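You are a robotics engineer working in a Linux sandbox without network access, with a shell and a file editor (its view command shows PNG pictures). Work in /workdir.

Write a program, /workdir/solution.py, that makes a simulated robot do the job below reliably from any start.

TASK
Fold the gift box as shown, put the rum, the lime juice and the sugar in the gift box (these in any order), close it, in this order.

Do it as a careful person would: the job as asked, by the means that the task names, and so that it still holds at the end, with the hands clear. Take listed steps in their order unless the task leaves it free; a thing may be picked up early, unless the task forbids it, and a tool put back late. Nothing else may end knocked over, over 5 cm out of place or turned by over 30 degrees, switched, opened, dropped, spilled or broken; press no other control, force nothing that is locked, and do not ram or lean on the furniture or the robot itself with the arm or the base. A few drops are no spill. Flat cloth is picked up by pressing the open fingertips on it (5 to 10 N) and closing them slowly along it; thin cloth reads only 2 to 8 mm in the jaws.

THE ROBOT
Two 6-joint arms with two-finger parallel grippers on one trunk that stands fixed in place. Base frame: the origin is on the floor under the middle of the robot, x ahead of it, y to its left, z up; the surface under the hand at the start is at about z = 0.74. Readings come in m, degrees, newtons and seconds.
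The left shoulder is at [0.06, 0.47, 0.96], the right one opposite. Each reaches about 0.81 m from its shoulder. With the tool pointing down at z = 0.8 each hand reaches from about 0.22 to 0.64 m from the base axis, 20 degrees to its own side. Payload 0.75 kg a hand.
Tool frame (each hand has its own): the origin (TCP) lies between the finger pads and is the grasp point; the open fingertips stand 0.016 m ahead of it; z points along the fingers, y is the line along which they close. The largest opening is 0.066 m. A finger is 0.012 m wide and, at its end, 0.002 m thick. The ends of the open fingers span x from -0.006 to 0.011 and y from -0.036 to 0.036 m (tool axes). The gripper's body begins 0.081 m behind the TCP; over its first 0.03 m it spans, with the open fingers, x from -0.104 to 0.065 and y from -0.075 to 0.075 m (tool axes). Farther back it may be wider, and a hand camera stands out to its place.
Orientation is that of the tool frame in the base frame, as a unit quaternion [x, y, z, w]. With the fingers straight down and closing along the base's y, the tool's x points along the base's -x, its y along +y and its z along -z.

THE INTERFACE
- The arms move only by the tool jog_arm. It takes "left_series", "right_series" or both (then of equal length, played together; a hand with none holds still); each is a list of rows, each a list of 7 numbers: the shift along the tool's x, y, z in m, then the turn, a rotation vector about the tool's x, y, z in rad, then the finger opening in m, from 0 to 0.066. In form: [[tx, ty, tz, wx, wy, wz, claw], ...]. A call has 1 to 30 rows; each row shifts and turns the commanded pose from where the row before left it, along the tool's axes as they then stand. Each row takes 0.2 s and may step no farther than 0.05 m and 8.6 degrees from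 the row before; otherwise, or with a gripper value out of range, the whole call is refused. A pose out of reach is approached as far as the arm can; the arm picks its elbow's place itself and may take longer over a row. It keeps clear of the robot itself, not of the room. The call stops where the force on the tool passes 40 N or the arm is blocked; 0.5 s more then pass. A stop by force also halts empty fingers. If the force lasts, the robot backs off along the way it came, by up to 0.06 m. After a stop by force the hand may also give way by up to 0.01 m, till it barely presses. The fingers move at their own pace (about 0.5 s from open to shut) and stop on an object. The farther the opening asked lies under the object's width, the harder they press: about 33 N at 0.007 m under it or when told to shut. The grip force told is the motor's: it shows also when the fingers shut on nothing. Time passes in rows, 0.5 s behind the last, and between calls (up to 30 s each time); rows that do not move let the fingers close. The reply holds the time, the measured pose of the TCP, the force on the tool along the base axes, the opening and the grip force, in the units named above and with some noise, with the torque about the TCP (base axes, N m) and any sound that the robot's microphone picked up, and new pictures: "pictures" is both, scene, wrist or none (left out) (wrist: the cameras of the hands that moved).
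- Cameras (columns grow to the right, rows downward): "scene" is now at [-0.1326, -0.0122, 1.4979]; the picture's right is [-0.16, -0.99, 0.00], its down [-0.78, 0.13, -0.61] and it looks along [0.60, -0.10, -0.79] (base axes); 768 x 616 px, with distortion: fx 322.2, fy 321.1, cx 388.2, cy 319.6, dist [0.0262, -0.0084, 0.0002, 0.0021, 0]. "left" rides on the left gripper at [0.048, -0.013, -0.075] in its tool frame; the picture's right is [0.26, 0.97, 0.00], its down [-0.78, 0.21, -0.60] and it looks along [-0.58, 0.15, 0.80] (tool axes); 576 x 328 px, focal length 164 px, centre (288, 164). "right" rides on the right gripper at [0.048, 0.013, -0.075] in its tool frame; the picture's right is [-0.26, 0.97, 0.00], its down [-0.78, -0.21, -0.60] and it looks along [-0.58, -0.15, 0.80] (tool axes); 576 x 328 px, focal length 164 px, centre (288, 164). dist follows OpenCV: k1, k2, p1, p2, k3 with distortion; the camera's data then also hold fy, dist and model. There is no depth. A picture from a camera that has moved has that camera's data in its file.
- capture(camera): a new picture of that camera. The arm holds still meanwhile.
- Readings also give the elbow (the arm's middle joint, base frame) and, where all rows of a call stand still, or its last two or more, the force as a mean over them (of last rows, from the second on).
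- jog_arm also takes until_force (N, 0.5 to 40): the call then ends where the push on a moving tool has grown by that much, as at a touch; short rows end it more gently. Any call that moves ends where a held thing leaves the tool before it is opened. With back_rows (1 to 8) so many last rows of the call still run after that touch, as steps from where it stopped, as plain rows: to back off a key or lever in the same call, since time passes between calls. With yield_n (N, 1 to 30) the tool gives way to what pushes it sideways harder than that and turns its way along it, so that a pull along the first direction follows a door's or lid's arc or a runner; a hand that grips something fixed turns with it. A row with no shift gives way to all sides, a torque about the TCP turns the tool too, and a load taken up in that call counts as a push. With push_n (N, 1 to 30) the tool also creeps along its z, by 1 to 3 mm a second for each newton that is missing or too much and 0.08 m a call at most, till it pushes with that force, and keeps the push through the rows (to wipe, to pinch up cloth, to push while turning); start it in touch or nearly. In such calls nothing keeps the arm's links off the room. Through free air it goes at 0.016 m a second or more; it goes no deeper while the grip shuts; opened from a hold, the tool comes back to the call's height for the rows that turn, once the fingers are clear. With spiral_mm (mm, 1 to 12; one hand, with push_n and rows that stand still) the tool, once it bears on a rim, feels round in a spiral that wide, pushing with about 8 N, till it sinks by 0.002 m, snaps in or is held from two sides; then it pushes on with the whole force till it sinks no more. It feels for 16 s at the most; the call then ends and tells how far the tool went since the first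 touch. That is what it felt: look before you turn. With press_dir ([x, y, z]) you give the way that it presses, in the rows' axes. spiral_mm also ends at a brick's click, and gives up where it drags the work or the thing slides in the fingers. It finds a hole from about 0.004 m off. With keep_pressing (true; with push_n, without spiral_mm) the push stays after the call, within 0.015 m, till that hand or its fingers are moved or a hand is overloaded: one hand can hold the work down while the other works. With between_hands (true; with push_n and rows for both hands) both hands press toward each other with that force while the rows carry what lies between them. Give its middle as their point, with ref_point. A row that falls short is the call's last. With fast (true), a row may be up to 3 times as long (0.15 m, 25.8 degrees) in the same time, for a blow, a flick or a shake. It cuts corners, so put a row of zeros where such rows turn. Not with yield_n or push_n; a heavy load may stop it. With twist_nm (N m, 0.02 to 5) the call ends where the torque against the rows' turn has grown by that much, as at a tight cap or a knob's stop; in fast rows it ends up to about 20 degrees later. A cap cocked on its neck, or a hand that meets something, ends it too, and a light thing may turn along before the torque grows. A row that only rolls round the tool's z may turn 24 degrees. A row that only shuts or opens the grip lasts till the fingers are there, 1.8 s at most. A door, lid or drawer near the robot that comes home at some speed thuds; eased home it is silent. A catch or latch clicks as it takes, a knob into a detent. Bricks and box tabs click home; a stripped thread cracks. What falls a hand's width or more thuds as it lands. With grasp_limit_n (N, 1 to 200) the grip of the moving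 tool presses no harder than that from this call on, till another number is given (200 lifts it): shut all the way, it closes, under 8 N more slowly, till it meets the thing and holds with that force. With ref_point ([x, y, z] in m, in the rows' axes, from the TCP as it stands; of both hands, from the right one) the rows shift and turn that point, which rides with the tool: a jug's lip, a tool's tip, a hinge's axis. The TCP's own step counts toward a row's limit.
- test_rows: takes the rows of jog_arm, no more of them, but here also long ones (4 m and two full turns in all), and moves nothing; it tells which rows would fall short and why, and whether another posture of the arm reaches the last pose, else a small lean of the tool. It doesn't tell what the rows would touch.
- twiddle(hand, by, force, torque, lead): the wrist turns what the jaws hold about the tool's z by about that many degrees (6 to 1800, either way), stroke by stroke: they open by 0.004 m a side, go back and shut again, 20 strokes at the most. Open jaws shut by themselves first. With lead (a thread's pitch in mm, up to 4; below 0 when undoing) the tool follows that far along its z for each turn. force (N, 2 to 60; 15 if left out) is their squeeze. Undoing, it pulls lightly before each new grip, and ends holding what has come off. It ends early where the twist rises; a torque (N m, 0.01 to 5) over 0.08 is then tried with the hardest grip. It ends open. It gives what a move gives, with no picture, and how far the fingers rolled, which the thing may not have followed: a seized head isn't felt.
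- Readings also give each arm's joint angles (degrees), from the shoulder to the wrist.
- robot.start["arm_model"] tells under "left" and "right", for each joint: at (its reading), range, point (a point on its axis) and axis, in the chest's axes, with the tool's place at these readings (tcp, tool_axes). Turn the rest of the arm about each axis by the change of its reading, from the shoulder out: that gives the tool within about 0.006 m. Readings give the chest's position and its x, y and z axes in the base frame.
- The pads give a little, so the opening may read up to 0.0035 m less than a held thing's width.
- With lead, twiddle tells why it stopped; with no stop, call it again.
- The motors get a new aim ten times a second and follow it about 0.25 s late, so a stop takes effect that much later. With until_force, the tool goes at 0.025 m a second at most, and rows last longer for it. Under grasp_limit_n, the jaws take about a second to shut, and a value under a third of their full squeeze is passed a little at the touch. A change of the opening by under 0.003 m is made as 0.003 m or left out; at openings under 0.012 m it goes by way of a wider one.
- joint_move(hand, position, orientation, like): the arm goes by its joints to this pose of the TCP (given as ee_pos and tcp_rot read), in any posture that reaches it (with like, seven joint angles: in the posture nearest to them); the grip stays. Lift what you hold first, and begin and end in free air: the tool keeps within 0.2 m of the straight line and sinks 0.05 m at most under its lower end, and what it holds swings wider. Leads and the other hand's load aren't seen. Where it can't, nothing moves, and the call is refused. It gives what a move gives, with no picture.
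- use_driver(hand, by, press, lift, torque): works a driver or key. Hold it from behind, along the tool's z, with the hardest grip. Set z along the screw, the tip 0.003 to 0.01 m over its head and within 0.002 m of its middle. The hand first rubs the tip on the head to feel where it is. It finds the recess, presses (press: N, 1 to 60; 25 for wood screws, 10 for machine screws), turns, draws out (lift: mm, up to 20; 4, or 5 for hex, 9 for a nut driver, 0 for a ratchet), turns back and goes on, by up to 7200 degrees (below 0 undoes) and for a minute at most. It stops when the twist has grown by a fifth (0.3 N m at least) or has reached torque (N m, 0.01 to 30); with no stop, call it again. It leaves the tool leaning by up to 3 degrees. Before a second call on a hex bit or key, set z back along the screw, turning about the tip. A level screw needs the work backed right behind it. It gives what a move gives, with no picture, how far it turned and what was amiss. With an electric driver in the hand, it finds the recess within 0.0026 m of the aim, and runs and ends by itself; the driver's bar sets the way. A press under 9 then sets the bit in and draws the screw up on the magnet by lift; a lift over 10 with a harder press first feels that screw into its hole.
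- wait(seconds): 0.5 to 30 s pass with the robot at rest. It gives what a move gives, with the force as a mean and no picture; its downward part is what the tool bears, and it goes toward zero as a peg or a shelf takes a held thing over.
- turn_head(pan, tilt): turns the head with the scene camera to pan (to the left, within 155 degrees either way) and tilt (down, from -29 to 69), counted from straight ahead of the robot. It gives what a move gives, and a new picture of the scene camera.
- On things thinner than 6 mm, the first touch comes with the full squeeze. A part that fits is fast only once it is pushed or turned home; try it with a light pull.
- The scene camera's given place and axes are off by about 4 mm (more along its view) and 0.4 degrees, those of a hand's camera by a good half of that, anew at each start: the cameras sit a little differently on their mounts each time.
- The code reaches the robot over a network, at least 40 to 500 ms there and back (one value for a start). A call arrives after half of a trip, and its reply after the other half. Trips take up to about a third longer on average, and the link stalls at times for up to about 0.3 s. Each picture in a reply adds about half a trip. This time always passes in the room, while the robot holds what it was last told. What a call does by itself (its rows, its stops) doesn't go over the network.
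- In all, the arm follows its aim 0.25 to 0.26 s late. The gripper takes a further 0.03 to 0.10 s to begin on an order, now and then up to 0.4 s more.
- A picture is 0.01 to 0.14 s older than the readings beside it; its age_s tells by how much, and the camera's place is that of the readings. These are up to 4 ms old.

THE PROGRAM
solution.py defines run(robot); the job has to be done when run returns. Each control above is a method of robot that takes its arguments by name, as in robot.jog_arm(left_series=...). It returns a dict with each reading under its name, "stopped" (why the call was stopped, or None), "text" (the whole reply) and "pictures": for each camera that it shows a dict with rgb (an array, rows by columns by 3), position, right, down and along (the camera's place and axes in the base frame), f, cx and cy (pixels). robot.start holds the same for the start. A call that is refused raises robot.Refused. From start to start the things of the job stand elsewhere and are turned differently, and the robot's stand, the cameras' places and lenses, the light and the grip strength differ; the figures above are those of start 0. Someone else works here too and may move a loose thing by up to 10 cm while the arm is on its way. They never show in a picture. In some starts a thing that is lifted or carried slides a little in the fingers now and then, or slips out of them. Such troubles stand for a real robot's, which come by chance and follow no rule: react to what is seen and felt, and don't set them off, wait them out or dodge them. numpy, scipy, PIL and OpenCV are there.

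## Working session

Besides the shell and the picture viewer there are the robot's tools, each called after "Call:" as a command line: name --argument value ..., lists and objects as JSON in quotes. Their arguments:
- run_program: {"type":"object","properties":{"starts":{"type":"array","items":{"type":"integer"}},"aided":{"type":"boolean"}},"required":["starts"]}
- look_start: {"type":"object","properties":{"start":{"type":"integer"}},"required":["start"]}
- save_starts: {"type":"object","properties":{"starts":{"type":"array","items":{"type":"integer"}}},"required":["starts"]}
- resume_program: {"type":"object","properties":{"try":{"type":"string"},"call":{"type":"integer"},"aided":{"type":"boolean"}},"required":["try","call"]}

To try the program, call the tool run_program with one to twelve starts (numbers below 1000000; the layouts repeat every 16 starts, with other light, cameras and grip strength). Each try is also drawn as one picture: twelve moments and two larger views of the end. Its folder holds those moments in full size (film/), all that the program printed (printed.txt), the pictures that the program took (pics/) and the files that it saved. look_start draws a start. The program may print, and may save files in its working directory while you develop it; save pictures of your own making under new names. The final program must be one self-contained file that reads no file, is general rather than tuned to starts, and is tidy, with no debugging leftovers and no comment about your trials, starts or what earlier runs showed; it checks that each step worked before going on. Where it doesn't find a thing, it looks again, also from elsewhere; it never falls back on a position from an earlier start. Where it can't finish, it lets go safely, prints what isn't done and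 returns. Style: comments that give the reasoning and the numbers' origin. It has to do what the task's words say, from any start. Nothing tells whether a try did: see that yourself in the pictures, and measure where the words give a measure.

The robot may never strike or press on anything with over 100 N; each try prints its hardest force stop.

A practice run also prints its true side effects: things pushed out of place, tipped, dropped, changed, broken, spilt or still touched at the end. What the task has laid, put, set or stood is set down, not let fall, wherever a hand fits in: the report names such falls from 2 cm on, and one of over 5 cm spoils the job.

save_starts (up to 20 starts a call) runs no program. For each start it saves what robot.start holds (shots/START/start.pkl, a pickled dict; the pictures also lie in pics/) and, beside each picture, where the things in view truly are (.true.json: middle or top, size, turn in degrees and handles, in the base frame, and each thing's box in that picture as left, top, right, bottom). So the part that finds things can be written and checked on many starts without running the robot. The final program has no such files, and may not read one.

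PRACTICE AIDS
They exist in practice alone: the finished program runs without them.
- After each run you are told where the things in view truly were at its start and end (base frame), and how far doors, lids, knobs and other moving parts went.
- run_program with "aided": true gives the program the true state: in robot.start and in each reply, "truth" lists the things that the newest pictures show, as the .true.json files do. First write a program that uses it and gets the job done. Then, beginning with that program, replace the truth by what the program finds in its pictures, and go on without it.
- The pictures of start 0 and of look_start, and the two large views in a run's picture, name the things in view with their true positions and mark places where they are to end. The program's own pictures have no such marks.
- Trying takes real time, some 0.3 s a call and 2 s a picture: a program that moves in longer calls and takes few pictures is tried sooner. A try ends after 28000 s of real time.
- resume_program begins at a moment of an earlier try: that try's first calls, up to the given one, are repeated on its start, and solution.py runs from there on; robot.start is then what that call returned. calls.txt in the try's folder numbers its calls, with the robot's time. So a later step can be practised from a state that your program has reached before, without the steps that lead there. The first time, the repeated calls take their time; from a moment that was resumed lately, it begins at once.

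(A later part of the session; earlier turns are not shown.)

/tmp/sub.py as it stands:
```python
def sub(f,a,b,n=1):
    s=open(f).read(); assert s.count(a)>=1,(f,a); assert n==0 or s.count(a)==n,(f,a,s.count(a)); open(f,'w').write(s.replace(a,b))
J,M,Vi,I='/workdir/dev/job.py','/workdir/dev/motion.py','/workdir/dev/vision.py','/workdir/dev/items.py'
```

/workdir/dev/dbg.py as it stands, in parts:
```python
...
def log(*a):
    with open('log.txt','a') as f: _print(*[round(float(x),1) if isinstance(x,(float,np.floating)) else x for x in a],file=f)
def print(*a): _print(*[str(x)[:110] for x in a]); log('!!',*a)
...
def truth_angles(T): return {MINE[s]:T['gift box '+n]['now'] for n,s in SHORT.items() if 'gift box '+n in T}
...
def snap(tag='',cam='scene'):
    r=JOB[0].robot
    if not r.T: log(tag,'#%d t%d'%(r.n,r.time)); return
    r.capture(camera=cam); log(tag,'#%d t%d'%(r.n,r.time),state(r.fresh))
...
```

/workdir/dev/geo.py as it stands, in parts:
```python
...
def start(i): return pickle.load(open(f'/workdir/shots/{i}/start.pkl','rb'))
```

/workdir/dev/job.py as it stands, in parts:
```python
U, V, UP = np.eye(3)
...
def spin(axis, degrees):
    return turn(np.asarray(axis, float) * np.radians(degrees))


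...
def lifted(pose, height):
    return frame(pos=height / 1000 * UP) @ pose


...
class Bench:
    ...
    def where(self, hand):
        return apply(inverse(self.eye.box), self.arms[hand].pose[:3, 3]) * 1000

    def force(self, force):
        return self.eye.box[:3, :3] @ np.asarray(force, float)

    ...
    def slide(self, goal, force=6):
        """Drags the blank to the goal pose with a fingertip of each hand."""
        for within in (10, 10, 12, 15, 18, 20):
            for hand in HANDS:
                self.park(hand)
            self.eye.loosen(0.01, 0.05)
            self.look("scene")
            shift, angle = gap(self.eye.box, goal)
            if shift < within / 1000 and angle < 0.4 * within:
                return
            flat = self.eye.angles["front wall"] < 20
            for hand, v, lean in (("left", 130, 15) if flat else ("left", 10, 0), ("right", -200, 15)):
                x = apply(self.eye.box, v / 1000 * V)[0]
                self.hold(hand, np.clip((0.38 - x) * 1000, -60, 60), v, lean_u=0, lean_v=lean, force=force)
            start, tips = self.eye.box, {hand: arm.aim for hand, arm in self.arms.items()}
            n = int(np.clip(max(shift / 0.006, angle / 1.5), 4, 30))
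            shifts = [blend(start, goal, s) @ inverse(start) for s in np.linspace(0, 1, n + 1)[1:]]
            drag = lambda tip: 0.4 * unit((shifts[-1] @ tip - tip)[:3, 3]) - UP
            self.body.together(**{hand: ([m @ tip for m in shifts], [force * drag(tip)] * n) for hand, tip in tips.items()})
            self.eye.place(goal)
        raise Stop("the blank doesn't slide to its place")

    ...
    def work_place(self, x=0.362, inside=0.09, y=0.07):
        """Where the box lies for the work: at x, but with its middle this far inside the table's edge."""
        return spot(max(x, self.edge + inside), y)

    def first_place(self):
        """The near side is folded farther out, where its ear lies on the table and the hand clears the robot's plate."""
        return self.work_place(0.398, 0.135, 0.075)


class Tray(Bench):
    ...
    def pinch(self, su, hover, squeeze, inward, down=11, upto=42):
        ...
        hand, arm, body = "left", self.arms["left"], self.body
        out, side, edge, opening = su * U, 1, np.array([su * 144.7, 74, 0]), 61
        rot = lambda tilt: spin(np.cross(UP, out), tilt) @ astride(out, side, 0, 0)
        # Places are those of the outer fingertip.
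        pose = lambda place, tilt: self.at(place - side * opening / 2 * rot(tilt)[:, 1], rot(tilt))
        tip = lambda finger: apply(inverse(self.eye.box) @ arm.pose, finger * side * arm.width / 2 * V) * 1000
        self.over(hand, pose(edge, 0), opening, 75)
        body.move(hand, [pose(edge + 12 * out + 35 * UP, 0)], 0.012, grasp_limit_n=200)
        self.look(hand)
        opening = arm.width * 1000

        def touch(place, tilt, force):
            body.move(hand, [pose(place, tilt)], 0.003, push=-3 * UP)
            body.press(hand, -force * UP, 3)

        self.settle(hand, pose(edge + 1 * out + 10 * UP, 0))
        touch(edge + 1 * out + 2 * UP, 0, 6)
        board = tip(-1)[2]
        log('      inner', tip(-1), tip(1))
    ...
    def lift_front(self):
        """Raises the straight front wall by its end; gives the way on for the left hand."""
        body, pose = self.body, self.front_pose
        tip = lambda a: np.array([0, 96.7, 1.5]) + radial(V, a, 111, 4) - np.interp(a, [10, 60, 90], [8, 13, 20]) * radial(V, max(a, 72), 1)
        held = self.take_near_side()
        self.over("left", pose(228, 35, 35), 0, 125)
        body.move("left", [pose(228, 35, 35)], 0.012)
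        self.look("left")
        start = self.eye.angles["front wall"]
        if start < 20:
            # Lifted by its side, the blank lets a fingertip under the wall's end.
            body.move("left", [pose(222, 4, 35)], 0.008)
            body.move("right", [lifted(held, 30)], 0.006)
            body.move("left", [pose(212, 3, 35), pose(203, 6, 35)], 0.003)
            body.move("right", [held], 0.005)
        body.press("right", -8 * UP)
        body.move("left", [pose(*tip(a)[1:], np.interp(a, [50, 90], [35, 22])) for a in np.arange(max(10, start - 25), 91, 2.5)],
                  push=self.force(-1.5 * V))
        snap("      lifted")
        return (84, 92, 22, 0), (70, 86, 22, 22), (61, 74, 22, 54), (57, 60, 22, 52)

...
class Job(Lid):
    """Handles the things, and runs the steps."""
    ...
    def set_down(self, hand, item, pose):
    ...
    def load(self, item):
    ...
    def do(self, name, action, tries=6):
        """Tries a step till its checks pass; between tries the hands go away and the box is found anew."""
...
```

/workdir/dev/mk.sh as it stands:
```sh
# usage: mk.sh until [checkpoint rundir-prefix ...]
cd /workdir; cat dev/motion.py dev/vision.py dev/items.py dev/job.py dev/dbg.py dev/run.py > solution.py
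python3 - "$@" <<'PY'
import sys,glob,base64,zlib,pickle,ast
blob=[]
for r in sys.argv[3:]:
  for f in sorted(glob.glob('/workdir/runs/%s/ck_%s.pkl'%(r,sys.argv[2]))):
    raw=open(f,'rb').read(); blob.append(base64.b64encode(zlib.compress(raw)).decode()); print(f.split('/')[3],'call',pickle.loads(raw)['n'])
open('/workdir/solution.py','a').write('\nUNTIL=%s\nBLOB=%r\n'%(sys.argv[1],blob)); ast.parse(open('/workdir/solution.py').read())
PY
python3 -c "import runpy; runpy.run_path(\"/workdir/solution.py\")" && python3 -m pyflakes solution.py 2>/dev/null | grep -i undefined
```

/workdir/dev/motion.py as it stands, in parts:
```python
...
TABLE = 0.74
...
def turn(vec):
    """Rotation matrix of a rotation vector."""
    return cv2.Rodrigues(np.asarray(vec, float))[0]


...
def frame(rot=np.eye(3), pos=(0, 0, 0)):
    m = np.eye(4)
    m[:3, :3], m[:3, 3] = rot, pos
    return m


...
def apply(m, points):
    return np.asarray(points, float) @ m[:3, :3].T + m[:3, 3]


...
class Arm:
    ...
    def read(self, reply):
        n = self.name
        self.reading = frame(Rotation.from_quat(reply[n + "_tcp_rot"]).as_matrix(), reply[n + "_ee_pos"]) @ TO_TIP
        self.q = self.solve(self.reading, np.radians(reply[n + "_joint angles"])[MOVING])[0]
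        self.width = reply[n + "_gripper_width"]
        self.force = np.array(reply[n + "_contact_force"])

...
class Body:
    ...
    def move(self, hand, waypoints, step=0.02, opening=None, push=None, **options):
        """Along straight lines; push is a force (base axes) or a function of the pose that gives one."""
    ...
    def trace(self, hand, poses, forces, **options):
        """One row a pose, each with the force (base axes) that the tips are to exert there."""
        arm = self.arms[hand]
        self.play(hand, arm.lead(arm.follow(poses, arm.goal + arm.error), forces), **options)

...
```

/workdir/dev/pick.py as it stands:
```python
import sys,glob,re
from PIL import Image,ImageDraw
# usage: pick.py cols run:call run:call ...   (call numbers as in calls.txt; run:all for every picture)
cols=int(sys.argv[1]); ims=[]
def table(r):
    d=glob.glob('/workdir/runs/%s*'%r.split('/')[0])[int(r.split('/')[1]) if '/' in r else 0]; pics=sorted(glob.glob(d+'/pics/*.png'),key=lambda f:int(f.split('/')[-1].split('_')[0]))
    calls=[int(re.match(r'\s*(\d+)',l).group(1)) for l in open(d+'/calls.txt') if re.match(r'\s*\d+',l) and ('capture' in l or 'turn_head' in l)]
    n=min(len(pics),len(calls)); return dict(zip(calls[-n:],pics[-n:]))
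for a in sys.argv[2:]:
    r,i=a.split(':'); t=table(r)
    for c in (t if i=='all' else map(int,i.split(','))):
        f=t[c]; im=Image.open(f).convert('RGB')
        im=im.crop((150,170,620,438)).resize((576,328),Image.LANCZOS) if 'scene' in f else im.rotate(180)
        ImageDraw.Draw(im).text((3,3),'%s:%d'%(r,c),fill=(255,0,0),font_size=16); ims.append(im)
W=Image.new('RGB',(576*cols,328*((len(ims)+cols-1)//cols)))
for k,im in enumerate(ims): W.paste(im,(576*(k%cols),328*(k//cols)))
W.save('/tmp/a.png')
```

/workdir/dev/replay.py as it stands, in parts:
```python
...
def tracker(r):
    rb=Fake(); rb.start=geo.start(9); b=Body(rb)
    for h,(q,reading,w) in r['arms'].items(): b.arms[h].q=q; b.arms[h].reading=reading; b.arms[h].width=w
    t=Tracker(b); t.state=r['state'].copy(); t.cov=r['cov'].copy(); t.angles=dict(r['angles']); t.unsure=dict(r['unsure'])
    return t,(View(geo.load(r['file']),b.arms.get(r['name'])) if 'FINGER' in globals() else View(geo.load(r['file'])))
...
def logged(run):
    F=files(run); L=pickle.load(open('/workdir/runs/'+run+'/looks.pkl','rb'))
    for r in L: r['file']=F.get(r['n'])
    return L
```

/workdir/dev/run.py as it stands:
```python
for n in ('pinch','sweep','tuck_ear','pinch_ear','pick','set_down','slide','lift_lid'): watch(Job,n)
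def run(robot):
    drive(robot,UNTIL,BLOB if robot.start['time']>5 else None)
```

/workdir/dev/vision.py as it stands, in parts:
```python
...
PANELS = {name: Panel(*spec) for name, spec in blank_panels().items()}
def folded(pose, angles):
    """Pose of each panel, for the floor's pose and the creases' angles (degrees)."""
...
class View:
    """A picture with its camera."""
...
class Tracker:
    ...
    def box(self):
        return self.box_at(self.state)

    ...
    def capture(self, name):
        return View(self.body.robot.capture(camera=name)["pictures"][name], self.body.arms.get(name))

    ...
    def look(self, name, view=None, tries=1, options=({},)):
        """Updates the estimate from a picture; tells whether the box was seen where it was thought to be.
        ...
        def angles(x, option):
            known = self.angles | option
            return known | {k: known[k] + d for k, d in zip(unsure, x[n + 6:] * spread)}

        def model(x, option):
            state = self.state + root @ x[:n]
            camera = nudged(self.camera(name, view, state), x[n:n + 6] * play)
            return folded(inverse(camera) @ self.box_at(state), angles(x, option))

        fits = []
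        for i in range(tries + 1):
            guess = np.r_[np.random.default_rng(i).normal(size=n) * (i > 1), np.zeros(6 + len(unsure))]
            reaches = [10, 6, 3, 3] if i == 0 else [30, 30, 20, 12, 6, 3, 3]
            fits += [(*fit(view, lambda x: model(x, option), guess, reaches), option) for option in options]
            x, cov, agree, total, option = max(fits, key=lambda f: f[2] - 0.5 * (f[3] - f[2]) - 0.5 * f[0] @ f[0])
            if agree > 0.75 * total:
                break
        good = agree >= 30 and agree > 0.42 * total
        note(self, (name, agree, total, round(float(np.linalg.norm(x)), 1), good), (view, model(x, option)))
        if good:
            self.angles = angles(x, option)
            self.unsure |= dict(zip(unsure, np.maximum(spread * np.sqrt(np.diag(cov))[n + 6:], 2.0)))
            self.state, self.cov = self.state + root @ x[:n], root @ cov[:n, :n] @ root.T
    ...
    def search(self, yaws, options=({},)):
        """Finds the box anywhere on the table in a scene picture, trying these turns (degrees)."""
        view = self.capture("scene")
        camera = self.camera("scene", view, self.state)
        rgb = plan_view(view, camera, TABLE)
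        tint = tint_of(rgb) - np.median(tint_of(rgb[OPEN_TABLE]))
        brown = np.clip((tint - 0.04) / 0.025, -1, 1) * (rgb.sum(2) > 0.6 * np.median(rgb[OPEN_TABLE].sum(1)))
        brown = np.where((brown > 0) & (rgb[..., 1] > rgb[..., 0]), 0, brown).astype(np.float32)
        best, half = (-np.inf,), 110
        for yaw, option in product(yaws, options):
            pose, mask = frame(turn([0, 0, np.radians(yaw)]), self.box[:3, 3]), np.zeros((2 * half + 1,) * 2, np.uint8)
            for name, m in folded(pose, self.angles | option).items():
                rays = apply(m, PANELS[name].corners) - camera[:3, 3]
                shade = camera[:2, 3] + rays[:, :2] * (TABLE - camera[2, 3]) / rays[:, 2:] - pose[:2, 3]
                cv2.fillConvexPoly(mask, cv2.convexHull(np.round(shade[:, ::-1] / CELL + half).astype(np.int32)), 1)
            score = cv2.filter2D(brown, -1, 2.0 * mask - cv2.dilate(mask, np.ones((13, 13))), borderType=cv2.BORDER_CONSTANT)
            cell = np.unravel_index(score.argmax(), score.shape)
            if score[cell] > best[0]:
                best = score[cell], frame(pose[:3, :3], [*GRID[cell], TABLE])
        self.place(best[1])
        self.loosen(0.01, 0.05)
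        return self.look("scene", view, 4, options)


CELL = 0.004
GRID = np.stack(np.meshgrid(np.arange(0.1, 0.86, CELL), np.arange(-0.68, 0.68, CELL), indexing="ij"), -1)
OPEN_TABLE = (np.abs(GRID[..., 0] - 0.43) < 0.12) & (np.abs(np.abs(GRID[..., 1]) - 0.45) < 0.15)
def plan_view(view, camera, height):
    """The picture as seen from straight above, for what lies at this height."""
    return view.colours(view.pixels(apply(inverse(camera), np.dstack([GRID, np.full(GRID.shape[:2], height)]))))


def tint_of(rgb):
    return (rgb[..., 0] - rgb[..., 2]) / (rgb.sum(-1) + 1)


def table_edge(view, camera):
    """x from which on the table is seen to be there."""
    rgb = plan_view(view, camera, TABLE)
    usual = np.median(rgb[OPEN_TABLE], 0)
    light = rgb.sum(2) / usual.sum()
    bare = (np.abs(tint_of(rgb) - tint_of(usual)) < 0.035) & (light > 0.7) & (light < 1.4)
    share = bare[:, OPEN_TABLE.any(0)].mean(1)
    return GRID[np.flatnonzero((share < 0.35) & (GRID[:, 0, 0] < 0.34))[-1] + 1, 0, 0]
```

```bash
cd /workdir; cat > /tmp/card.py <<'E'
import pickle,numpy as np
exec(''.join(open('/workdir/dev/%s.py'%n).read() for n in ('motion','vision','items')))
from PIL import Image
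ims=[]
for i in range(16):
    st=pickle.load(open('/workdir/shots/%d/start.pkl'%i,'rb')); v=View(st['pictures']['scene'])
    rgb=plan_view(v,v.pose,TABLE); im=rgb.clip(0,255).astype(np.uint8).copy()
    for x in (0.575,0.6,0.65): im[int((x-0.1)/CELL),::3]=(255,0,0)
    ims.append(im[::-1,::-1])
W=np.vstack([np.hstack(ims[4*k:4*k+4]) for k in range(4)]); Image.fromarray(W).save('/tmp/a.png'); print(W.shape)
E
python3 /tmp/card.py
```

```text
(760, 1360, 3)
```

View /tmp/a.png

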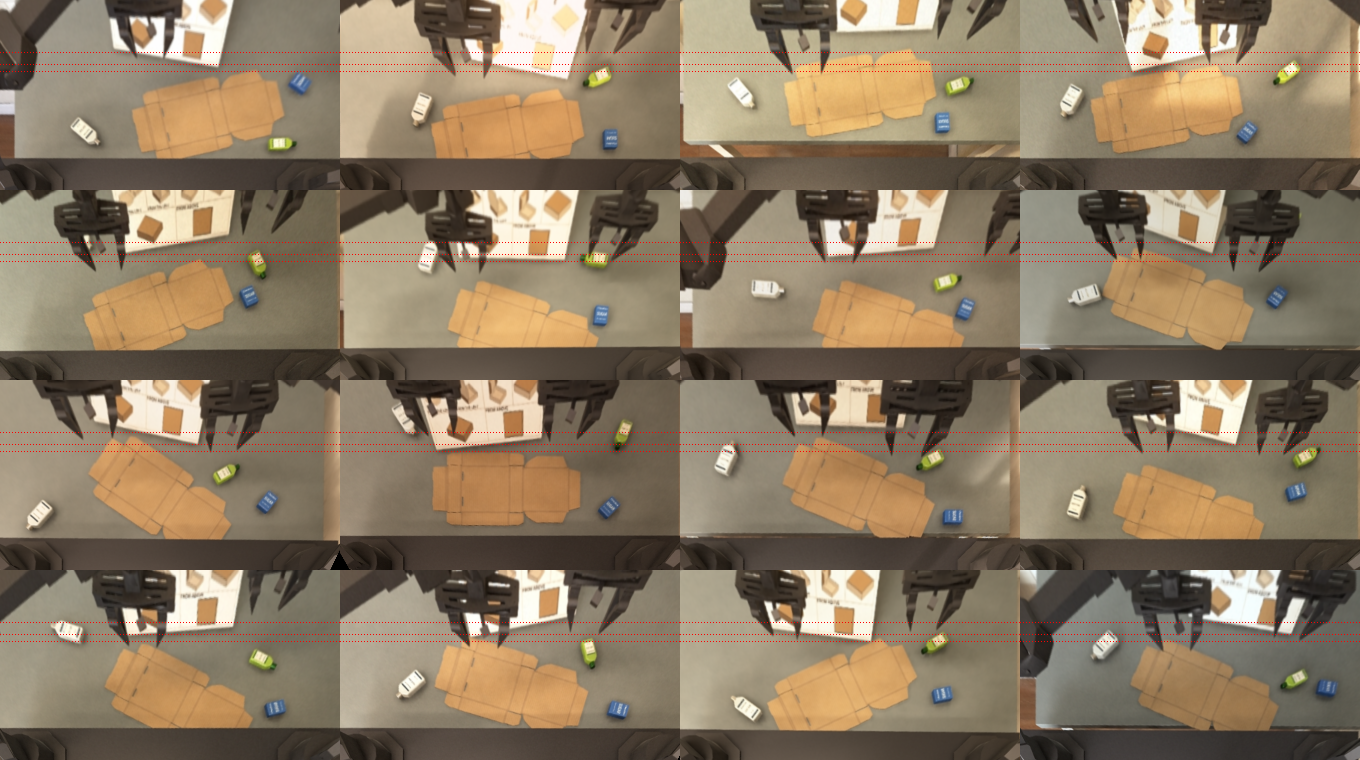

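```bash
cd /workdir; cp dev/job.py dev/job_v097b.py; cp dev/vision.py dev/vision_v097b.py; python3 - <<'E'
exec(open('/tmp/sub.py').read())
sub(J,"for within in (10, 10, 12, 15, 18, 20):","for within in (8, 8, 10, 12, 15, 20):")
sub(J,"        return self.work_place(0.398, 0.135, 0.075)","        return self.work_place(0.403 + 0.006 * min(self.attempt, 2), 0.135, 0.075) @ frame(spin(UP, -1))")
sub(J,"""            body.move("left", [pose(222, 4, 35)], 0.008)
            body.move("right", [lifted(held, 30)], 0.006)
            body.move("left", [pose(212, 3, 35), pose(203, 6, 35)], 0.003)
""","""            body.move("left", [pose(222, 4, 35)], 0.008)
            body.move("right", [lifted(held, 30)], 0.006)
            snap("      tipped", "left"); snap("      tipped"); log('        ', self.where("left"), self.where("right"))
            body.move("left", [pose(212, 3, 35), pose(203, 6, 35)], 0.003)
            snap("      under", "left"); snap("      under"); log('        ', self.where("left"), self.where("right"))
""")
sub(Vi,"""        view = self.capture("scene")
        camera = self.camera("scene", view, self.state)
        rgb = plan_view(view, camera, TABLE)
        tint = tint_of(rgb) - np.median(tint_of(rgb[OPEN_TABLE]))
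        brown = np.clip((tint - 0.04) / 0.025, -1, 1) * (rgb.sum(2) > 0.6 * np.median(rgb[OPEN_TABLE].sum(1)))
        brown = np.where((brown > 0) & (rgb[..., 1] > rgb[..., 0]), 0, brown).astype(np.float32)
        best, half = (-np.inf,), 110
        for yaw, option in product(yaws, options):
            pose, mask = frame(turn([0, 0, np.radians(yaw)]), self.box[:3, 3]), np.zeros((2 * half + 1,) * 2, np.uint8)
            for name, m in folded(pose, self.angles | option).items():
                rays = apply(m, PANELS[name].corners) - camera[:3, 3]
                shade = camera[:2, 3] + rays[:, :2] * (TABLE - camera[2, 3]) / rays[:, 2:] - pose[:2, 3]
                cv2.fillConvexPoly(mask, cv2.convexHull(np.round(shade[:, ::-1] / CELL + half).astype(np.int32)), 1)
            score""","""        view = self.capture("scene")
        camera = self.camera("scene", view, self.state)
        brown, best, half = board_map(view, camera), (-np.inf,), 110
        for yaw, option in product(yaws, options):
            pose = frame(turn([0, 0, np.radians(yaw)]), self.box[:3, 3])
            mask = covered(folded(pose, self.angles | option), camera, pose[:2, 3] - half * CELL, (2 * half + 1,) * 2)
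            score""")
sub(Vi,"""def table_edge(view, camera):""",'''def board_map(view, camera):
    """Plan view of the table: 1 where it shows board, -1 where it doesn't, 0 where a dark arm or a green thing hides it."""
    rgb = plan_view(view, camera, TABLE)
    tint = tint_of(rgb) - np.median(tint_of(rgb[OPEN_TABLE]))
    brown = np.clip((tint - 0.04) / 0.025, -1, 1) * (rgb.sum(2) > 0.6 * np.median(rgb[OPEN_TABLE].sum(1)))
    return np.where((brown > 0) & (rgb[..., 1] > rgb[..., 0]), 0, brown).astype(np.float32)


def covered(poses, camera, corner, shape):
    """The cells of a plan view, counted from its corner, that these panels hide from the camera."""
    mask = np.zeros(shape, np.uint8)
    for name, m in poses.items():
        rays = apply(m, PANELS[name].corners) - camera[:3, 3]
        shade = camera[:2, 3] + rays[:, :2] * (TABLE - camera[2, 3]) / rays[:, 2:] - corner
        cv2.fillConvexPoly(mask, cv2.convexHull(np.round(shade[:, ::-1] / CELL).astype(np.int32)), 1)
    return mask


def table_edge(view, camera):''')
sub(Vi,"""        fits = []
        for i in range(tries + 1):""","""        def merit(x, _, agree, total, option):
            # An outline can't tell of board that lies outside it, so the scene camera also counts the area explained.
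            area = 0
            if name == "scene" and len(options) > 1:
                camera = self.camera(name, view, self.state)
                poses = {panel: camera @ m for panel, m in model(x, option).items()}
                area = (board_map(view, camera) * covered(poses, camera, GRID[0, 0], GRID.shape[:2])).sum()
            return agree - 0.5 * (total - agree) - 0.5 * x @ x + 0.1 * area

        fits = []
        for i in range(tries + 1):""")
sub(Vi,"max(fits, key=lambda f: f[2] - 0.5 * (f[3] - f[2]) - 0.5 * f[0] @ f[0])","max(fits, key=lambda f: merit(*f))")
E
cat dev/replay.py; cat /tmp/reg.py
```

```text
"""offline re-run of logged looks"""
import os,sys,glob,pickle,json,numpy as np
sys.path.insert(0,'/workdir/dev')
exec(''.join(open('/workdir/dev/%s.py'%n).read() for n in ('motion',os.environ.get('VISION','vision'),'items','job','dbg')))
Tracker.look=_look
import geo
class Fake: pass
def looks(run):
    d=sorted(glob.glob("/workdir/runs/%s*"%run),key=len)[0]; L=pickle.load(open(d+'/looks.pkl','rb'))
    pics=sorted(glob.glob(d+'/pics/*.png')); out=[]
    for r in L:
        best=None
        for f in pics:
            if r['name'] not in f.split('/')[-1]: continue
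            p=json.load(open(f.replace('.png','.json')))
            if 'pos' in r: e=np.linalg.norm(np.array(p['position'])-r['pos'])+abs(cv2.imread(f).mean()-r['mean'])
            elif r['name']=='scene': e=0
            else: e=abs(np.linalg.norm(apply(inverse(r['arms'][r['name']][1]),p['position'])-[.048,-.013*OWN[r['name']],-.091]))
            if best is None or e<best[0]: best=(e,f)
        r['file']=best[1]; out.append(r)
    return out
def tracker(r):
    rb=Fake(); rb.start=geo.start(9); b=Body(rb)
    for h,(q,reading,w) in r['arms'].items(): b.arms[h].q=q; b.arms[h].reading=reading; b.arms[h].width=w
    t=Tracker(b); t.state=r['state'].copy(); t.cov=r['cov'].copy(); t.angles=dict(r['angles']); t.unsure=dict(r['unsure'])
    return t,(View(geo.load(r['file']),b.arms.get(r['name'])) if 'FINGER' in globals() else View(geo.load(r['file'])))
def files(run):
    d='/workdir/runs/'+run; pics=sorted(glob.glob(d+'/pics/*.png'),key=lambda f:int(f.split('/')[-1].split('_')[0]))
    calls=[int(l.split()[0]) for l in open(d+'/calls.txt') if 'capture' in l or 'turn_head' in l]; n=min(len(pics),len(calls)); return dict(zip(calls[-n:],pics[-n:]))
def logged(run):
    F=files(run); L=pickle.load(open('/workdir/runs/'+run+'/looks.pkl','rb'))
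    for r in L: r['file']=F.get(r['n'])
    return L
import sys; run=sys.argv[1]; sys.argv=sys.argv[:1]
exec(open('/workdir/dev/replay.py').read())
import re
old={int(m[1]):(int(m[2]),int(m[3]),m[4]) for m in re.finditer(r'look #(\d+) \w+ (\d+) (\d+) \S+ (\w+)',open('/workdir/runs/%s/log.txt'%run).read())}
d=[]
for r in logged(run):
    if not r['file']: continue
    if r['options'][0].get('lid')==91: r['options'][0].update({'back wall':88,'lid':93})
    t,view=tracker(r); ok=t.look(r['name'],view,r['tries'],r['options']); o=old[r['n']]; d.append((t.last[1]-o[0])/max(o[0],1))
    if str(ok)!=o[2] or abs(d[-1])>0.12 or r['options'][0].get('lid')==93: _print(run,r['n'],o,t.last,'%.0f %.0f'%(t.angles['back wall'],t.angles['lid']))
_print(run,len(d),'%.3f'%np.mean(d))
```

```bash
cd /workdir; python3 - <<'E'
exec(open('/tmp/sub.py').read())
sub(Vi,"""        def merit(x, _, agree, total, option):
            # An outline can't tell of board that lies outside it, so the scene camera also counts the area explained.
            area = 0
            if name == "scene" and len(options) > 1:
                camera = self.camera(name, view, self.state)
                poses = {panel: camera @ m for panel, m in model(x, option).items()}
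                area = (board_map(view, camera) * covered(poses, camera, GRID[0, 0], GRID.shape[:2])).sum()
            return agree - 0.5 * (total - agree) - 0.5 * x @ x + 0.1 * area

        fits = []
""","""        # An outline can't tell of board that lies outside it, so the scene camera also counts the area explained.
        eye = self.camera(name, view, self.state)
        brown = board_map(view, eye) if name == "scene" and len(options) > 1 else None

        def merit(x, _, agree, total, option):
            poses = {panel: eye @ m for panel, m in model(x, option).items()}
            area = 0 if brown is None else (brown * covered(poses, eye, GRID[0, 0], brown.shape)).sum()
            return agree - 0.5 * (total - agree) - 0.5 * x @ x + 0.1 * area

        fits = []
""")
E
cat > /tmp/reg2.py <<'E'
import sys; run=sys.argv[1]; sys.argv=sys.argv[:1]
exec(open('/workdir/dev/replay.py').read())
for r in logged(run):
    if not r['file'] or r['name']!='scene' or len(r['options'])<2: continue
    if r['options'][0].get('lid')==91: r['options'][0].update({'back wall':88,'lid':93})
    t,view=tracker(r); ok=t.look(r['name'],view,r['tries'],r['options']); tr=truth_angles(r['T'])
    keys=[k for k in r['options'][0] if k in tr]
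    _print(run,r['n'],ok,t.last[1:3],' '.join('%s %.0f/%.0f'%(k,t.angles[k],tr[k]) for k in keys), '<<<<' if any(abs(t.angles[k]-tr[k])>8 for k in keys) else '')
E
nproc; ls -d runs/09[67]_start* | xargs -n1 basename | xargs -P 4 -n1 timeout 500 python3 /tmp/reg2.py 2>&1 | sort | awk '/<<<<|False/||/start36/{print} END{print NR}'
```

```text
2
097_start36 1131 True (272, 343) lid 91/94 
097_start36 1141 True (266, 301) back wall 86/88 lid 93/94 
097_start36 1183 True (257, 292) lid 93/94 
097_start36 218 True (338, 349) near side 1/0 near front ear 3/0 
097_start36 350 True (337, 349) near side 1/0 near front ear 3/0 
097_start36 707 True (354, 373) front wall -0/0 wall top 3/1 inner wall -2/1 
097_start36 764 True (357, 374) front wall -1/0 wall top 3/1 inner wall -1/1 
097_start36 845 True (326, 372) lid 56/57 
097_start36 943 True (382, 412) back wall 38/40 lid 34/32 
37
```

```bash
cd /workdir; sh dev/mk.sh 7 7 '097_start36'; echo "TRIES=1" >> solution.py
```

```text
097_start36 call 633
```

Call:
resume_program --try "097_start36" --call 633 --aided true

```text
start 36: the program ran to its end; ended at 1153 s after 58 calls; force stops 0; side effects: none; picture: runs/098_start36/film.png
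truly, at the start (base frame, m): gift box middle [0.354, 0.116, 0.741], turned -160.0 degrees; rum middle [0.667, 0.346, 0.751], turned 132.0 degrees; gift box inside top [0.354, 0.115, 0.743], turned -160.0 degrees; lime juice middle [0.549, -0.358, 0.75], turned 116.0 degrees; sugar middle [0.424, -0.319, 0.751], turned -66.0 degrees; gift box right lid wing middle [0.336, -0.151, 0.741], turned to 0.0 degrees (shut 90.0, open 0.0); gift box lid middle [0.436, -0.111, 0.741], turned to 0.0 degrees (shut 90.0, open 0.0); gift box lid flap middle [0.474, -0.217, 0.741], turned to 0.0 degrees (shut 90.0, open 0.0); gift box right back ear middle [0.284, -0.039, 0.741], turned to 0.0 degrees (shut 90.0, open 0.0); gift box back wall middle [0.396, 0.0, 0.741], turned to -0.0 degrees (shut 90.0, open 0.0); gift box left lid wing middle [0.538, -0.077, 0.741], turned to 0.0 degrees (shut 90.0, open 0.0); gift box right side middle [0.242, 0.076, 0.741], turned to 0.0 degrees (shut 90.0, open 0.0); gift box right front ear middle [0.201, 0.191, 0.741], turned to -0.0 degrees (shut 90.0, open 0.0); gift box left back ear middle [0.506, 0.041, 0.741], turned to 0.0 degrees (shut 90.0, open 0.0); gift box front wall middle [0.312, 0.232, 0.741], turned to -0.0 degrees (shut 90.0, open 0.0); gift box wall top middle [0.301, 0.26, 0.741], turned to -0.0 degrees (shut 90.0, open 0.0)
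truly, at the end (base frame, m): gift box middle [0.366, 0.072, 0.741], turned -179.0 degrees; rum middle [0.667, 0.346, 0.751], turned 132.0 degrees; gift box inside top [0.366, 0.071, 0.743], turned -179.0 degrees; lime juice middle [0.541, -0.537, 0.75], turned 114.0 degrees; sugar middle [0.411, -0.461, 0.751], turned -66.0 degrees; gift box wall top middle [0.365, 0.166, 0.795], turned to 79.5 degrees (shut 90.0, open 0.0); gift box inner wall middle [0.365, 0.162, 0.77], turned to 99.6 degrees (shut 90.0, open 0.0); gift box front wall middle [0.365, 0.169, 0.768], turned to 89.6 degrees (shut 90.0, open 0.0); gift box left side middle [0.458, 0.074, 0.768], turned to 90.0 degrees (shut 90.0, open 0.0); gift box right side middle [0.275, 0.071, 0.768], turned to 89.8 degrees (shut 90.0, open 0.0); gift box left back ear middle [0.431, -0.028, 0.768], turned to 74.3 degrees (shut 90.0, open 0.0); gift box right back ear middle [0.304, -0.03, 0.768], turned to 74.1 degrees (shut 90.0, open 0.0); gift box back wall middle [0.368, -0.051, 0.742], turned to 0.0 degrees (shut 90.0, open 0.0); gift box lid flap middle [0.371, -0.282, 0.742], turned to 0.2 degrees (shut 90.0, open 0.0); gift box lid middle [0.369, -0.169, 0.742], turned to -0.0 degrees (shut 90.0, open 0.0); gift box left lid wing middle [0.477, -0.171, 0.742], turned to 0.2 degrees (shut 90.0, open 0.0)
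truly, parts that move: gift box right lid wing turns from 90 (shut) to 0 (open) degrees: 0 at the start, 0 to 0.3 on the way, 0.1 at the end; gift box lid turns from 90 (shut) to 0 (open) degrees: 0 at the start, -0.9 to 0.1 on the way, -0 at the end; gift box lid flap turns from 90 (shut) to 0 (open) degrees: 0 at the start, 0 to 0.3 on the way, 0.2 at the end; gift box right back ear turns from 90 (shut) to 0 (open) degrees: 0 at the start, -77 to 143.2 on the way, 74.1 at the end; gift box back wall turns from 90 (shut) to 0 (open) degrees: -0 at the start, -1.6 to 1.2 on the way, 0 at the end; gift box left lid wing turns from 90 (shut) to 0 (open) degrees: 0 at the start, 0 to 0.4 on the way, 0.2 at the end; gift box right side turns from 90 (shut) to 0 (open) degrees: 0 at the start, 0 to 160.7 on the way, 89.8 at the end; gift box right front ear turns from 90 (shut) to 0 (open) degrees: -0 at the start, -77 to 162.8 on the way, 90 at the end
```

```bash
cd /workdir; cut -c1-160 runs/098_start36/log.txt | head -24; n=$(grep -E "tipped|under" runs/098_start36/log.txt | grep -o '#[0-9]*' | tr -d '#' | paste -sd,); python3 dev/pick.py 2 098_start36:$n
```

```text
== 7 fold the front wall
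      look #641 scene 361 374 1.5 True err [-1.8 -1.2] 0.2 | fFE85 nFE87 fS92 nS91 box(365 79 742 y2 t0) rum(667 346 751 y132 t0) lime(541 -537 750 y114 t0) sug
   after slide  #642 t1087 
      look #644 right 64 76 0.9 True err [-2.4 -1.2] -0.8 | fBE74 nBE74 | est/true nS 88/91
      width right 1.7
      look #650 left 100 104 2.0 True err [-0.6 -3.2] 0.0 | box(370 76 741 y1 t0) | est/true 
      tipped #653 t1106 nS83 box(367 73 756 y1 t7)
      tipped #654 t1106 
         [ 14.1 221.5   4.1] [-97.7 -11.8  63.3]
      under #656 t1109 box(367 72 757 y0 t7)
      under #657 t1109 
         [ 14.  204.5   5.5] [-97.9 -11.6  64.9]
      lifted #662 t1121 FW81 WT7 IW6 fFE89 nFE89 fS88 nS90 box(366 71 741 y0 t0)
      way (84, 92, 22, 0) #664 t1122 FW90
         [ 9.8 86.5 91.1] [-7.6  8.   0.4]
      way (70, 86, 22, 22) #666 t1124 WT25 IW13
         [10.5 78.5 83.6] [-9.7  7.7  5.6]
      way (61, 74, 22, 54) #668 t1126 WT45
         [12.4 82.6 67.4] [ 2.3 -2.1  9. ]
      way (57, 60, 22, 52) #670 t1127 WT65
         [12.  77.3 53.5] [-3.4  3.8  6.7]
      way (58, 47, 18, 46) #672 t1129 FW85 WT94 fS90
         [11.9 79.3 40. ] [-7.   6.3  5.8]
      way (62, 35, 10, 38, 7) #674 t1130 WT89 IW34
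```

View /tmp/a.png

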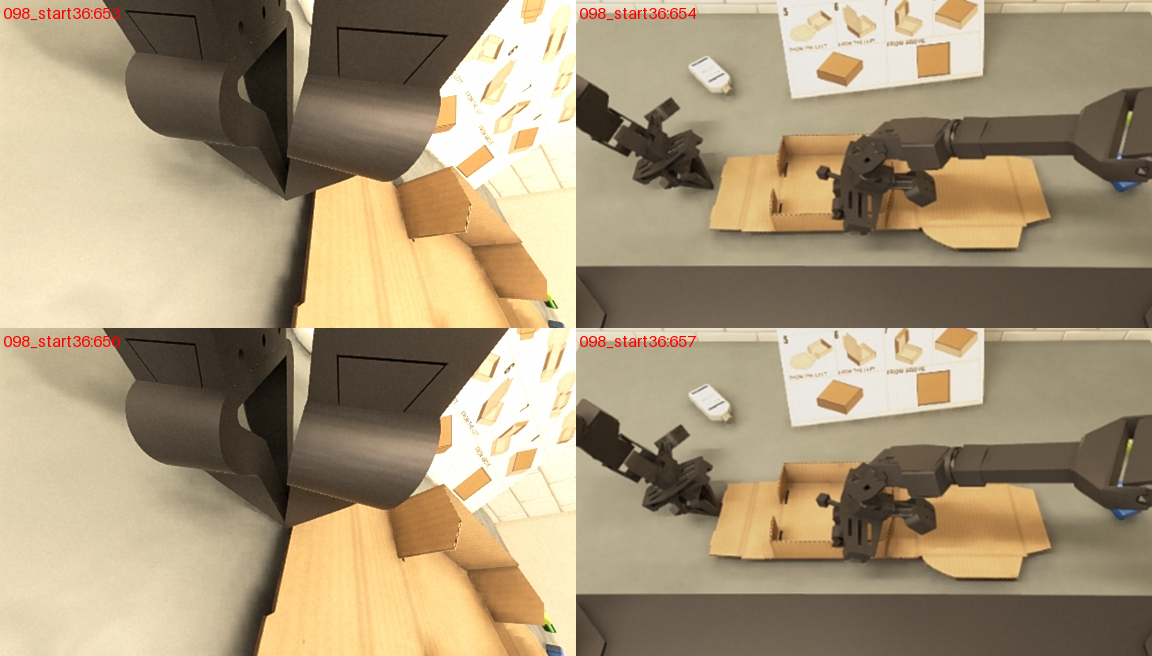

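```bash
cd /workdir; python3 - <<'E'
exec(open('/tmp/sub.py').read())
sub(J,"""            body.move("left", [pose(222, 4, 35)], 0.008)
""","""            body.move("left", [pose(222, 4, 42)], 0.008)
""")
sub(J,"""            body.move("left", [pose(212, 3, 35), pose(203, 6, 35)], 0.003)
""","""            body.move("left", [pose(212, 3, 42), pose(200, 5, 42)], 0.003, push=self.force(-2.5 * V))
""")
sub(J,"""        body.move("left", [pose(*tip(a)[1:], np.interp(a, [50, 90], [35, 22])) for a in np.arange(max(10, start - 25), 91, 2.5)],
                  push=self.force(-1.5 * V))
""","""        angles = np.arange(max(10, start - 25), 91, 2.5)
        body.trace("left", [pose(*tip(a)[1:], np.interp(a, [10, 50, 90], [42, 35, 22])) for a in angles],
                   [self.force(-np.interp(a, [20, 50], [4, 1.5]) * V) for a in angles])
""")
sub(J,"""        self.look(hand)
        self.set_down(hand, item, goal() @ grip)
""","""        self.body.move(hand, [lifted(goal() @ grip, 40)], 0.012)
        self.look(hand)
        self.set_down(hand, item, goal() @ grip)
""")
E
python3 dev/dry.py 9 2 | cut -c1-200
```

```text
start 9
clear the table            hands 631 table 97 plate 48 -card -332 straight 121 J5 25 limit 38 
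fold the near side         hands 61 table 29 plate 19 -card -488 straight 75 J5 31 limit 20[hold:161/fold_side:306] 
fold the far side          hands 35 table 29 plate 92 -card -522 straight 64 J5 20 limit 17[touch:230/pinch:238] 
tuck the front ears        hands 111 table 48 plate 27 -card -485 straight 75 J5 17 limit 16[tuck_ear:339/tuck_ears:363] 
tuck the back ears         hands 111 table 48 plate 27 -card -471 straight 38 J5 19 limit 8[tuck_ear:337/tuck_ears:363] 
fold the front wall        hands 57 table 25 plate 22 -card -467 straight 71 J5 22 limit 26 
crease the far back ear    hands 59 table 87 plate 127 -card -487 straight 63 J5 38 limit 18[flatten_ear:481] 
crease the near back ear   hands 56 table 87 plate 52 -card -407 straight 91 J5 24 limit 34 
raise the lid              hands 125 table 67 plate 74 -card -419 straight 72 J5 32 limit 37 
fold the far wing          hands 197 table 150 plate 126 -card -529 straight 64 J5 32 limit 27 
fold the near wing         hands 242 table 157 plate 59 -card -346 straight 82 J5 15 limit 33 
fold the flap              hands 221 table 93 plate 127 -card -406 straight 102 J5 39 limit 38 
crease the far wing        hands 242 table 88 plate 135 -card -470 straight 78 J5 36 limit 32 
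crease the near wing       hands 229 table 88 plate 17 -card -374 straight 100 J5 18 limit 44 
raise the back wall        hands 132 table 43 plate 83 -card -432 straight 95 J5 28 limit 33 
turn the box               hands 281 table 102 plate 17 -card -402 straight 64 J5 46 limit 20[carry:201/turn_box:814] lid -11[carry:201/turn_box:814] 
put in the sugar           hands 306 table 91 plate 31 -card -401 straight 59 J5 19 limit 17[set_down:747/load:851] lid 26 
put in the lime juice      hands 335 table 89 plate 28 -card -690 straight 32 J5 39 limit 6[pick:725/load:839] lid 58 
put in the rum             hands 300 table 82 plate 38 -card -690 straight 35 J5 38 limit 7[pick:725/shift:792] lid 72 
close the box              hands 79 table 44 plate 17 -card -426 straight 66 J5 31 limit 20[take_front:192/carry:198] lid 1[close:657] 
['s', 'r']
start 2
clear the table            hands 631 table 95 plate 116 -card -531 straight 91 J5 30 limit 33 
fold the near side         hands 61 table 29 plate 45 -card -516 straight 68 J5 30 limit 16[hold:161/fold_side:306] 
fold the far side          hands 35 table 29 plate 76 -card -522 straight 64 J5 20 limit 17[touch:230/pinch:238] 
tuck the front ears        hands 111 table 48 plate 27 -card -485 straight 75 J5 17 limit 16[tuck_ear:339/tuck_ears:363] 
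tuck the back ears         hands 111 table 48 plate 27 -card -471 straight 38 J5 19 limit 8[tuck_ear:337/tuck_ears:363] 
fold the front wall        hands 57 table 25 plate 44 -card -491 straight 71 J5 22 limit 22 
crease the far back ear    hands 59 table 87 plate 151 -card -511 straight 55 J5 41 limit 14[flatten_ear:481] 
crease the near back ear   hands 56 table 87 plate 76 -card -431 straight 86 J5 26 limit 32 
raise the lid              hands 125 table 67 plate 98 -card -443 straight 67 J5 34 limit 34 
fold the far wing          hands 197 table 150 plate 145 -card -553 straight 54 J5 34 limit 22[fold_wing:542] 
fold the near wing         hands 242 table 157 plate 59 -card -372 straight 75 J5 18 limit 36 
fold the flap              hands 221 table 93 plate 151 -card -430 straight 98 J5 41 limit 35 
crease the far wing        hands 242 table 88 plate 159 -card -494 straight 71 J5 38 limit 28 
crease the near wing       hands 229 table 88 plate 38 -card -399 straight 94 J5 20 limit 43 
raise the back wall        hands 132 table 43 plate 83 -card -456 straight 90 J5 31 limit 31 
turn the box               hands 280 table 102 plate 41 -card -426 straight 60 J5 48 limit 18[carry:201/turn_box:814] lid -11[carry:201/turn_box:814] 
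put in the sugar           hands 306 table 91 plate 60 -card -435 straight 52 J5 39 limit 13[set_down:747/load:851] lid 26 
put in the lime juice      hands 335 table 89 plate 48 -card -524 straight 78 J5 40 limit 27 lid 74 
put in the rum             hands 301 table 91 plate 59 -card -522 straight 68 J5 42 limit 22[set_down:747/load:851] lid 72 
close the box              hands 79 table 44 plate 41 -card -450 straight 61 J5 33 limit 18[take_front:192/carry:198] lid 1[close:657] 
['s', 'l', 'r']
```

```bash
cd /workdir; ls *.png /tmp/*.png 2>/dev/null | head -20; grep -l . runs/097_start48/pics/*scene.json | head -2; python3 - <<'E'
from PIL import Image
import glob
f=sorted(glob.glob('/workdir/runs/097_start48/pics/*scene.png'))[0]
im=Image.open(f); print(f,im.size); im.crop((230,20,530,270)).resize((1200,1000),Image.LANCZOS).save('/tmp/a.png')
E
```

```text
/tmp/a.png
/tmp/b.png
/tmp/l0.png
/tmp/m0.png
/tmp/m1.png
/tmp/top.png
runs/097_start48/pics/000_scene.json
runs/097_start48/pics/006_scene.json
/workdir/runs/097_start48/pics/000_scene.png (768, 616)
```

View /tmp/a.png

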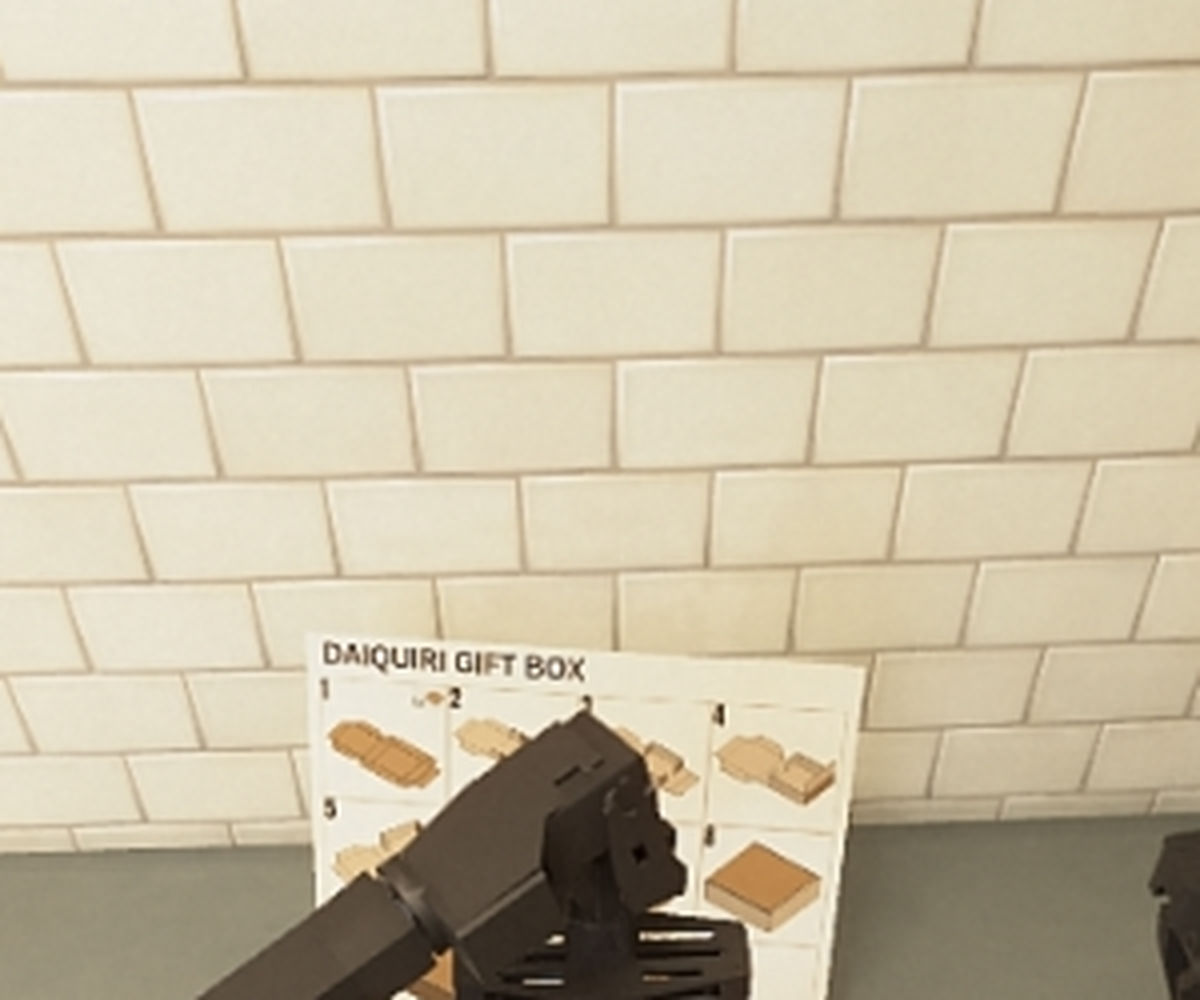

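```bash
cd /workdir; python3 - <<'E'
from PIL import Image
im=Image.open('/workdir/runs/097_start48/pics/006_scene.png'); im.crop((260,130,480,290)).resize((1100,800),Image.LANCZOS).save('/tmp/a.png')
E
```

```text
(no output)
```

View /tmp/a.png

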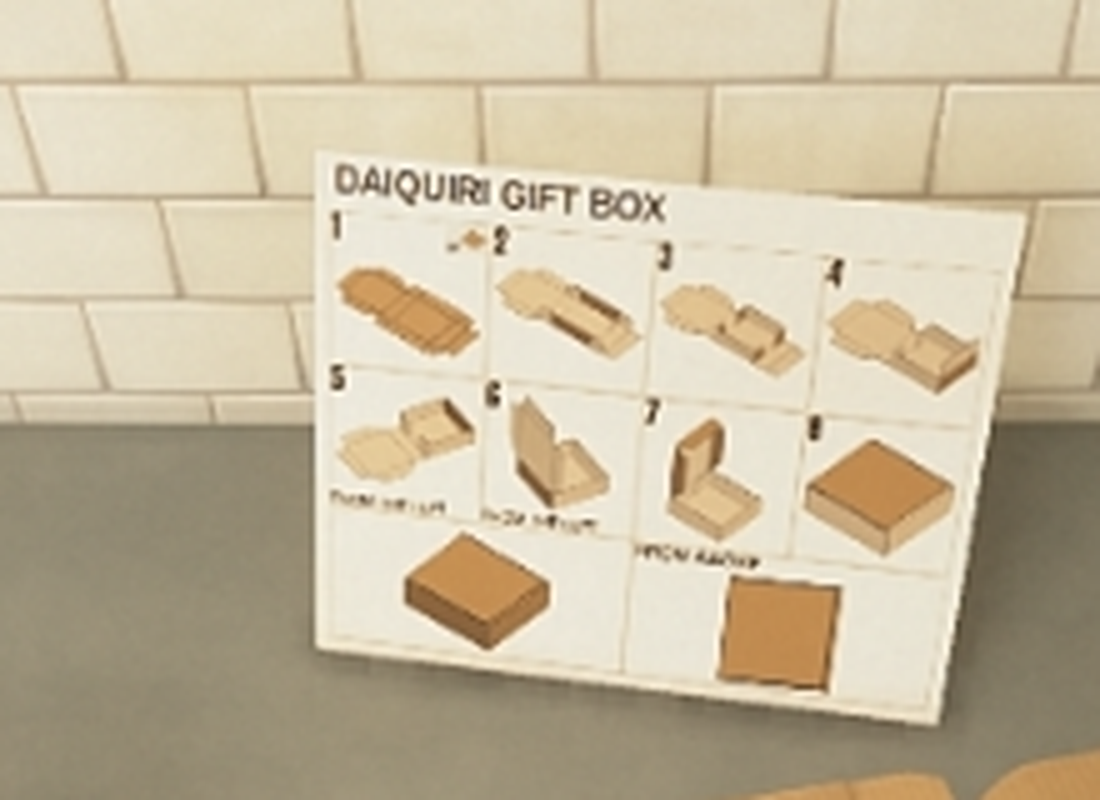

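```bash
cd /workdir; cat > dev/main.py <<'E'


def run(robot):
    job = Job(robot)
    steps = job.steps()
    for i, (name, action) in enumerate(steps):
        if not job.do(name, action):
            print("Not done:", ", ".join(name for name, _ in steps[i:]))
            return
    print("The box is folded, filled and closed.")
E
cat > dev/final.sh <<'E'
cd /workdir; cat dev/motion.py dev/vision.py dev/items.py dev/job.py dev/main.py | grep -v -E '^\s*(log|snap|note)\(' > solution.py
python3 -c "import runpy; runpy.run_path('/workdir/solution.py')" && python3 -m pyflakes solution.py; grep -n -E '\b(log|snap|note)\(' solution.py | grep -v np.log; wc solution.py
E
sh dev/final.sh; cp solution.py dev/fallback_v099.py
```

```text
 1645 10357 83727 solution.py
python3.13: No module named pyflakes
```

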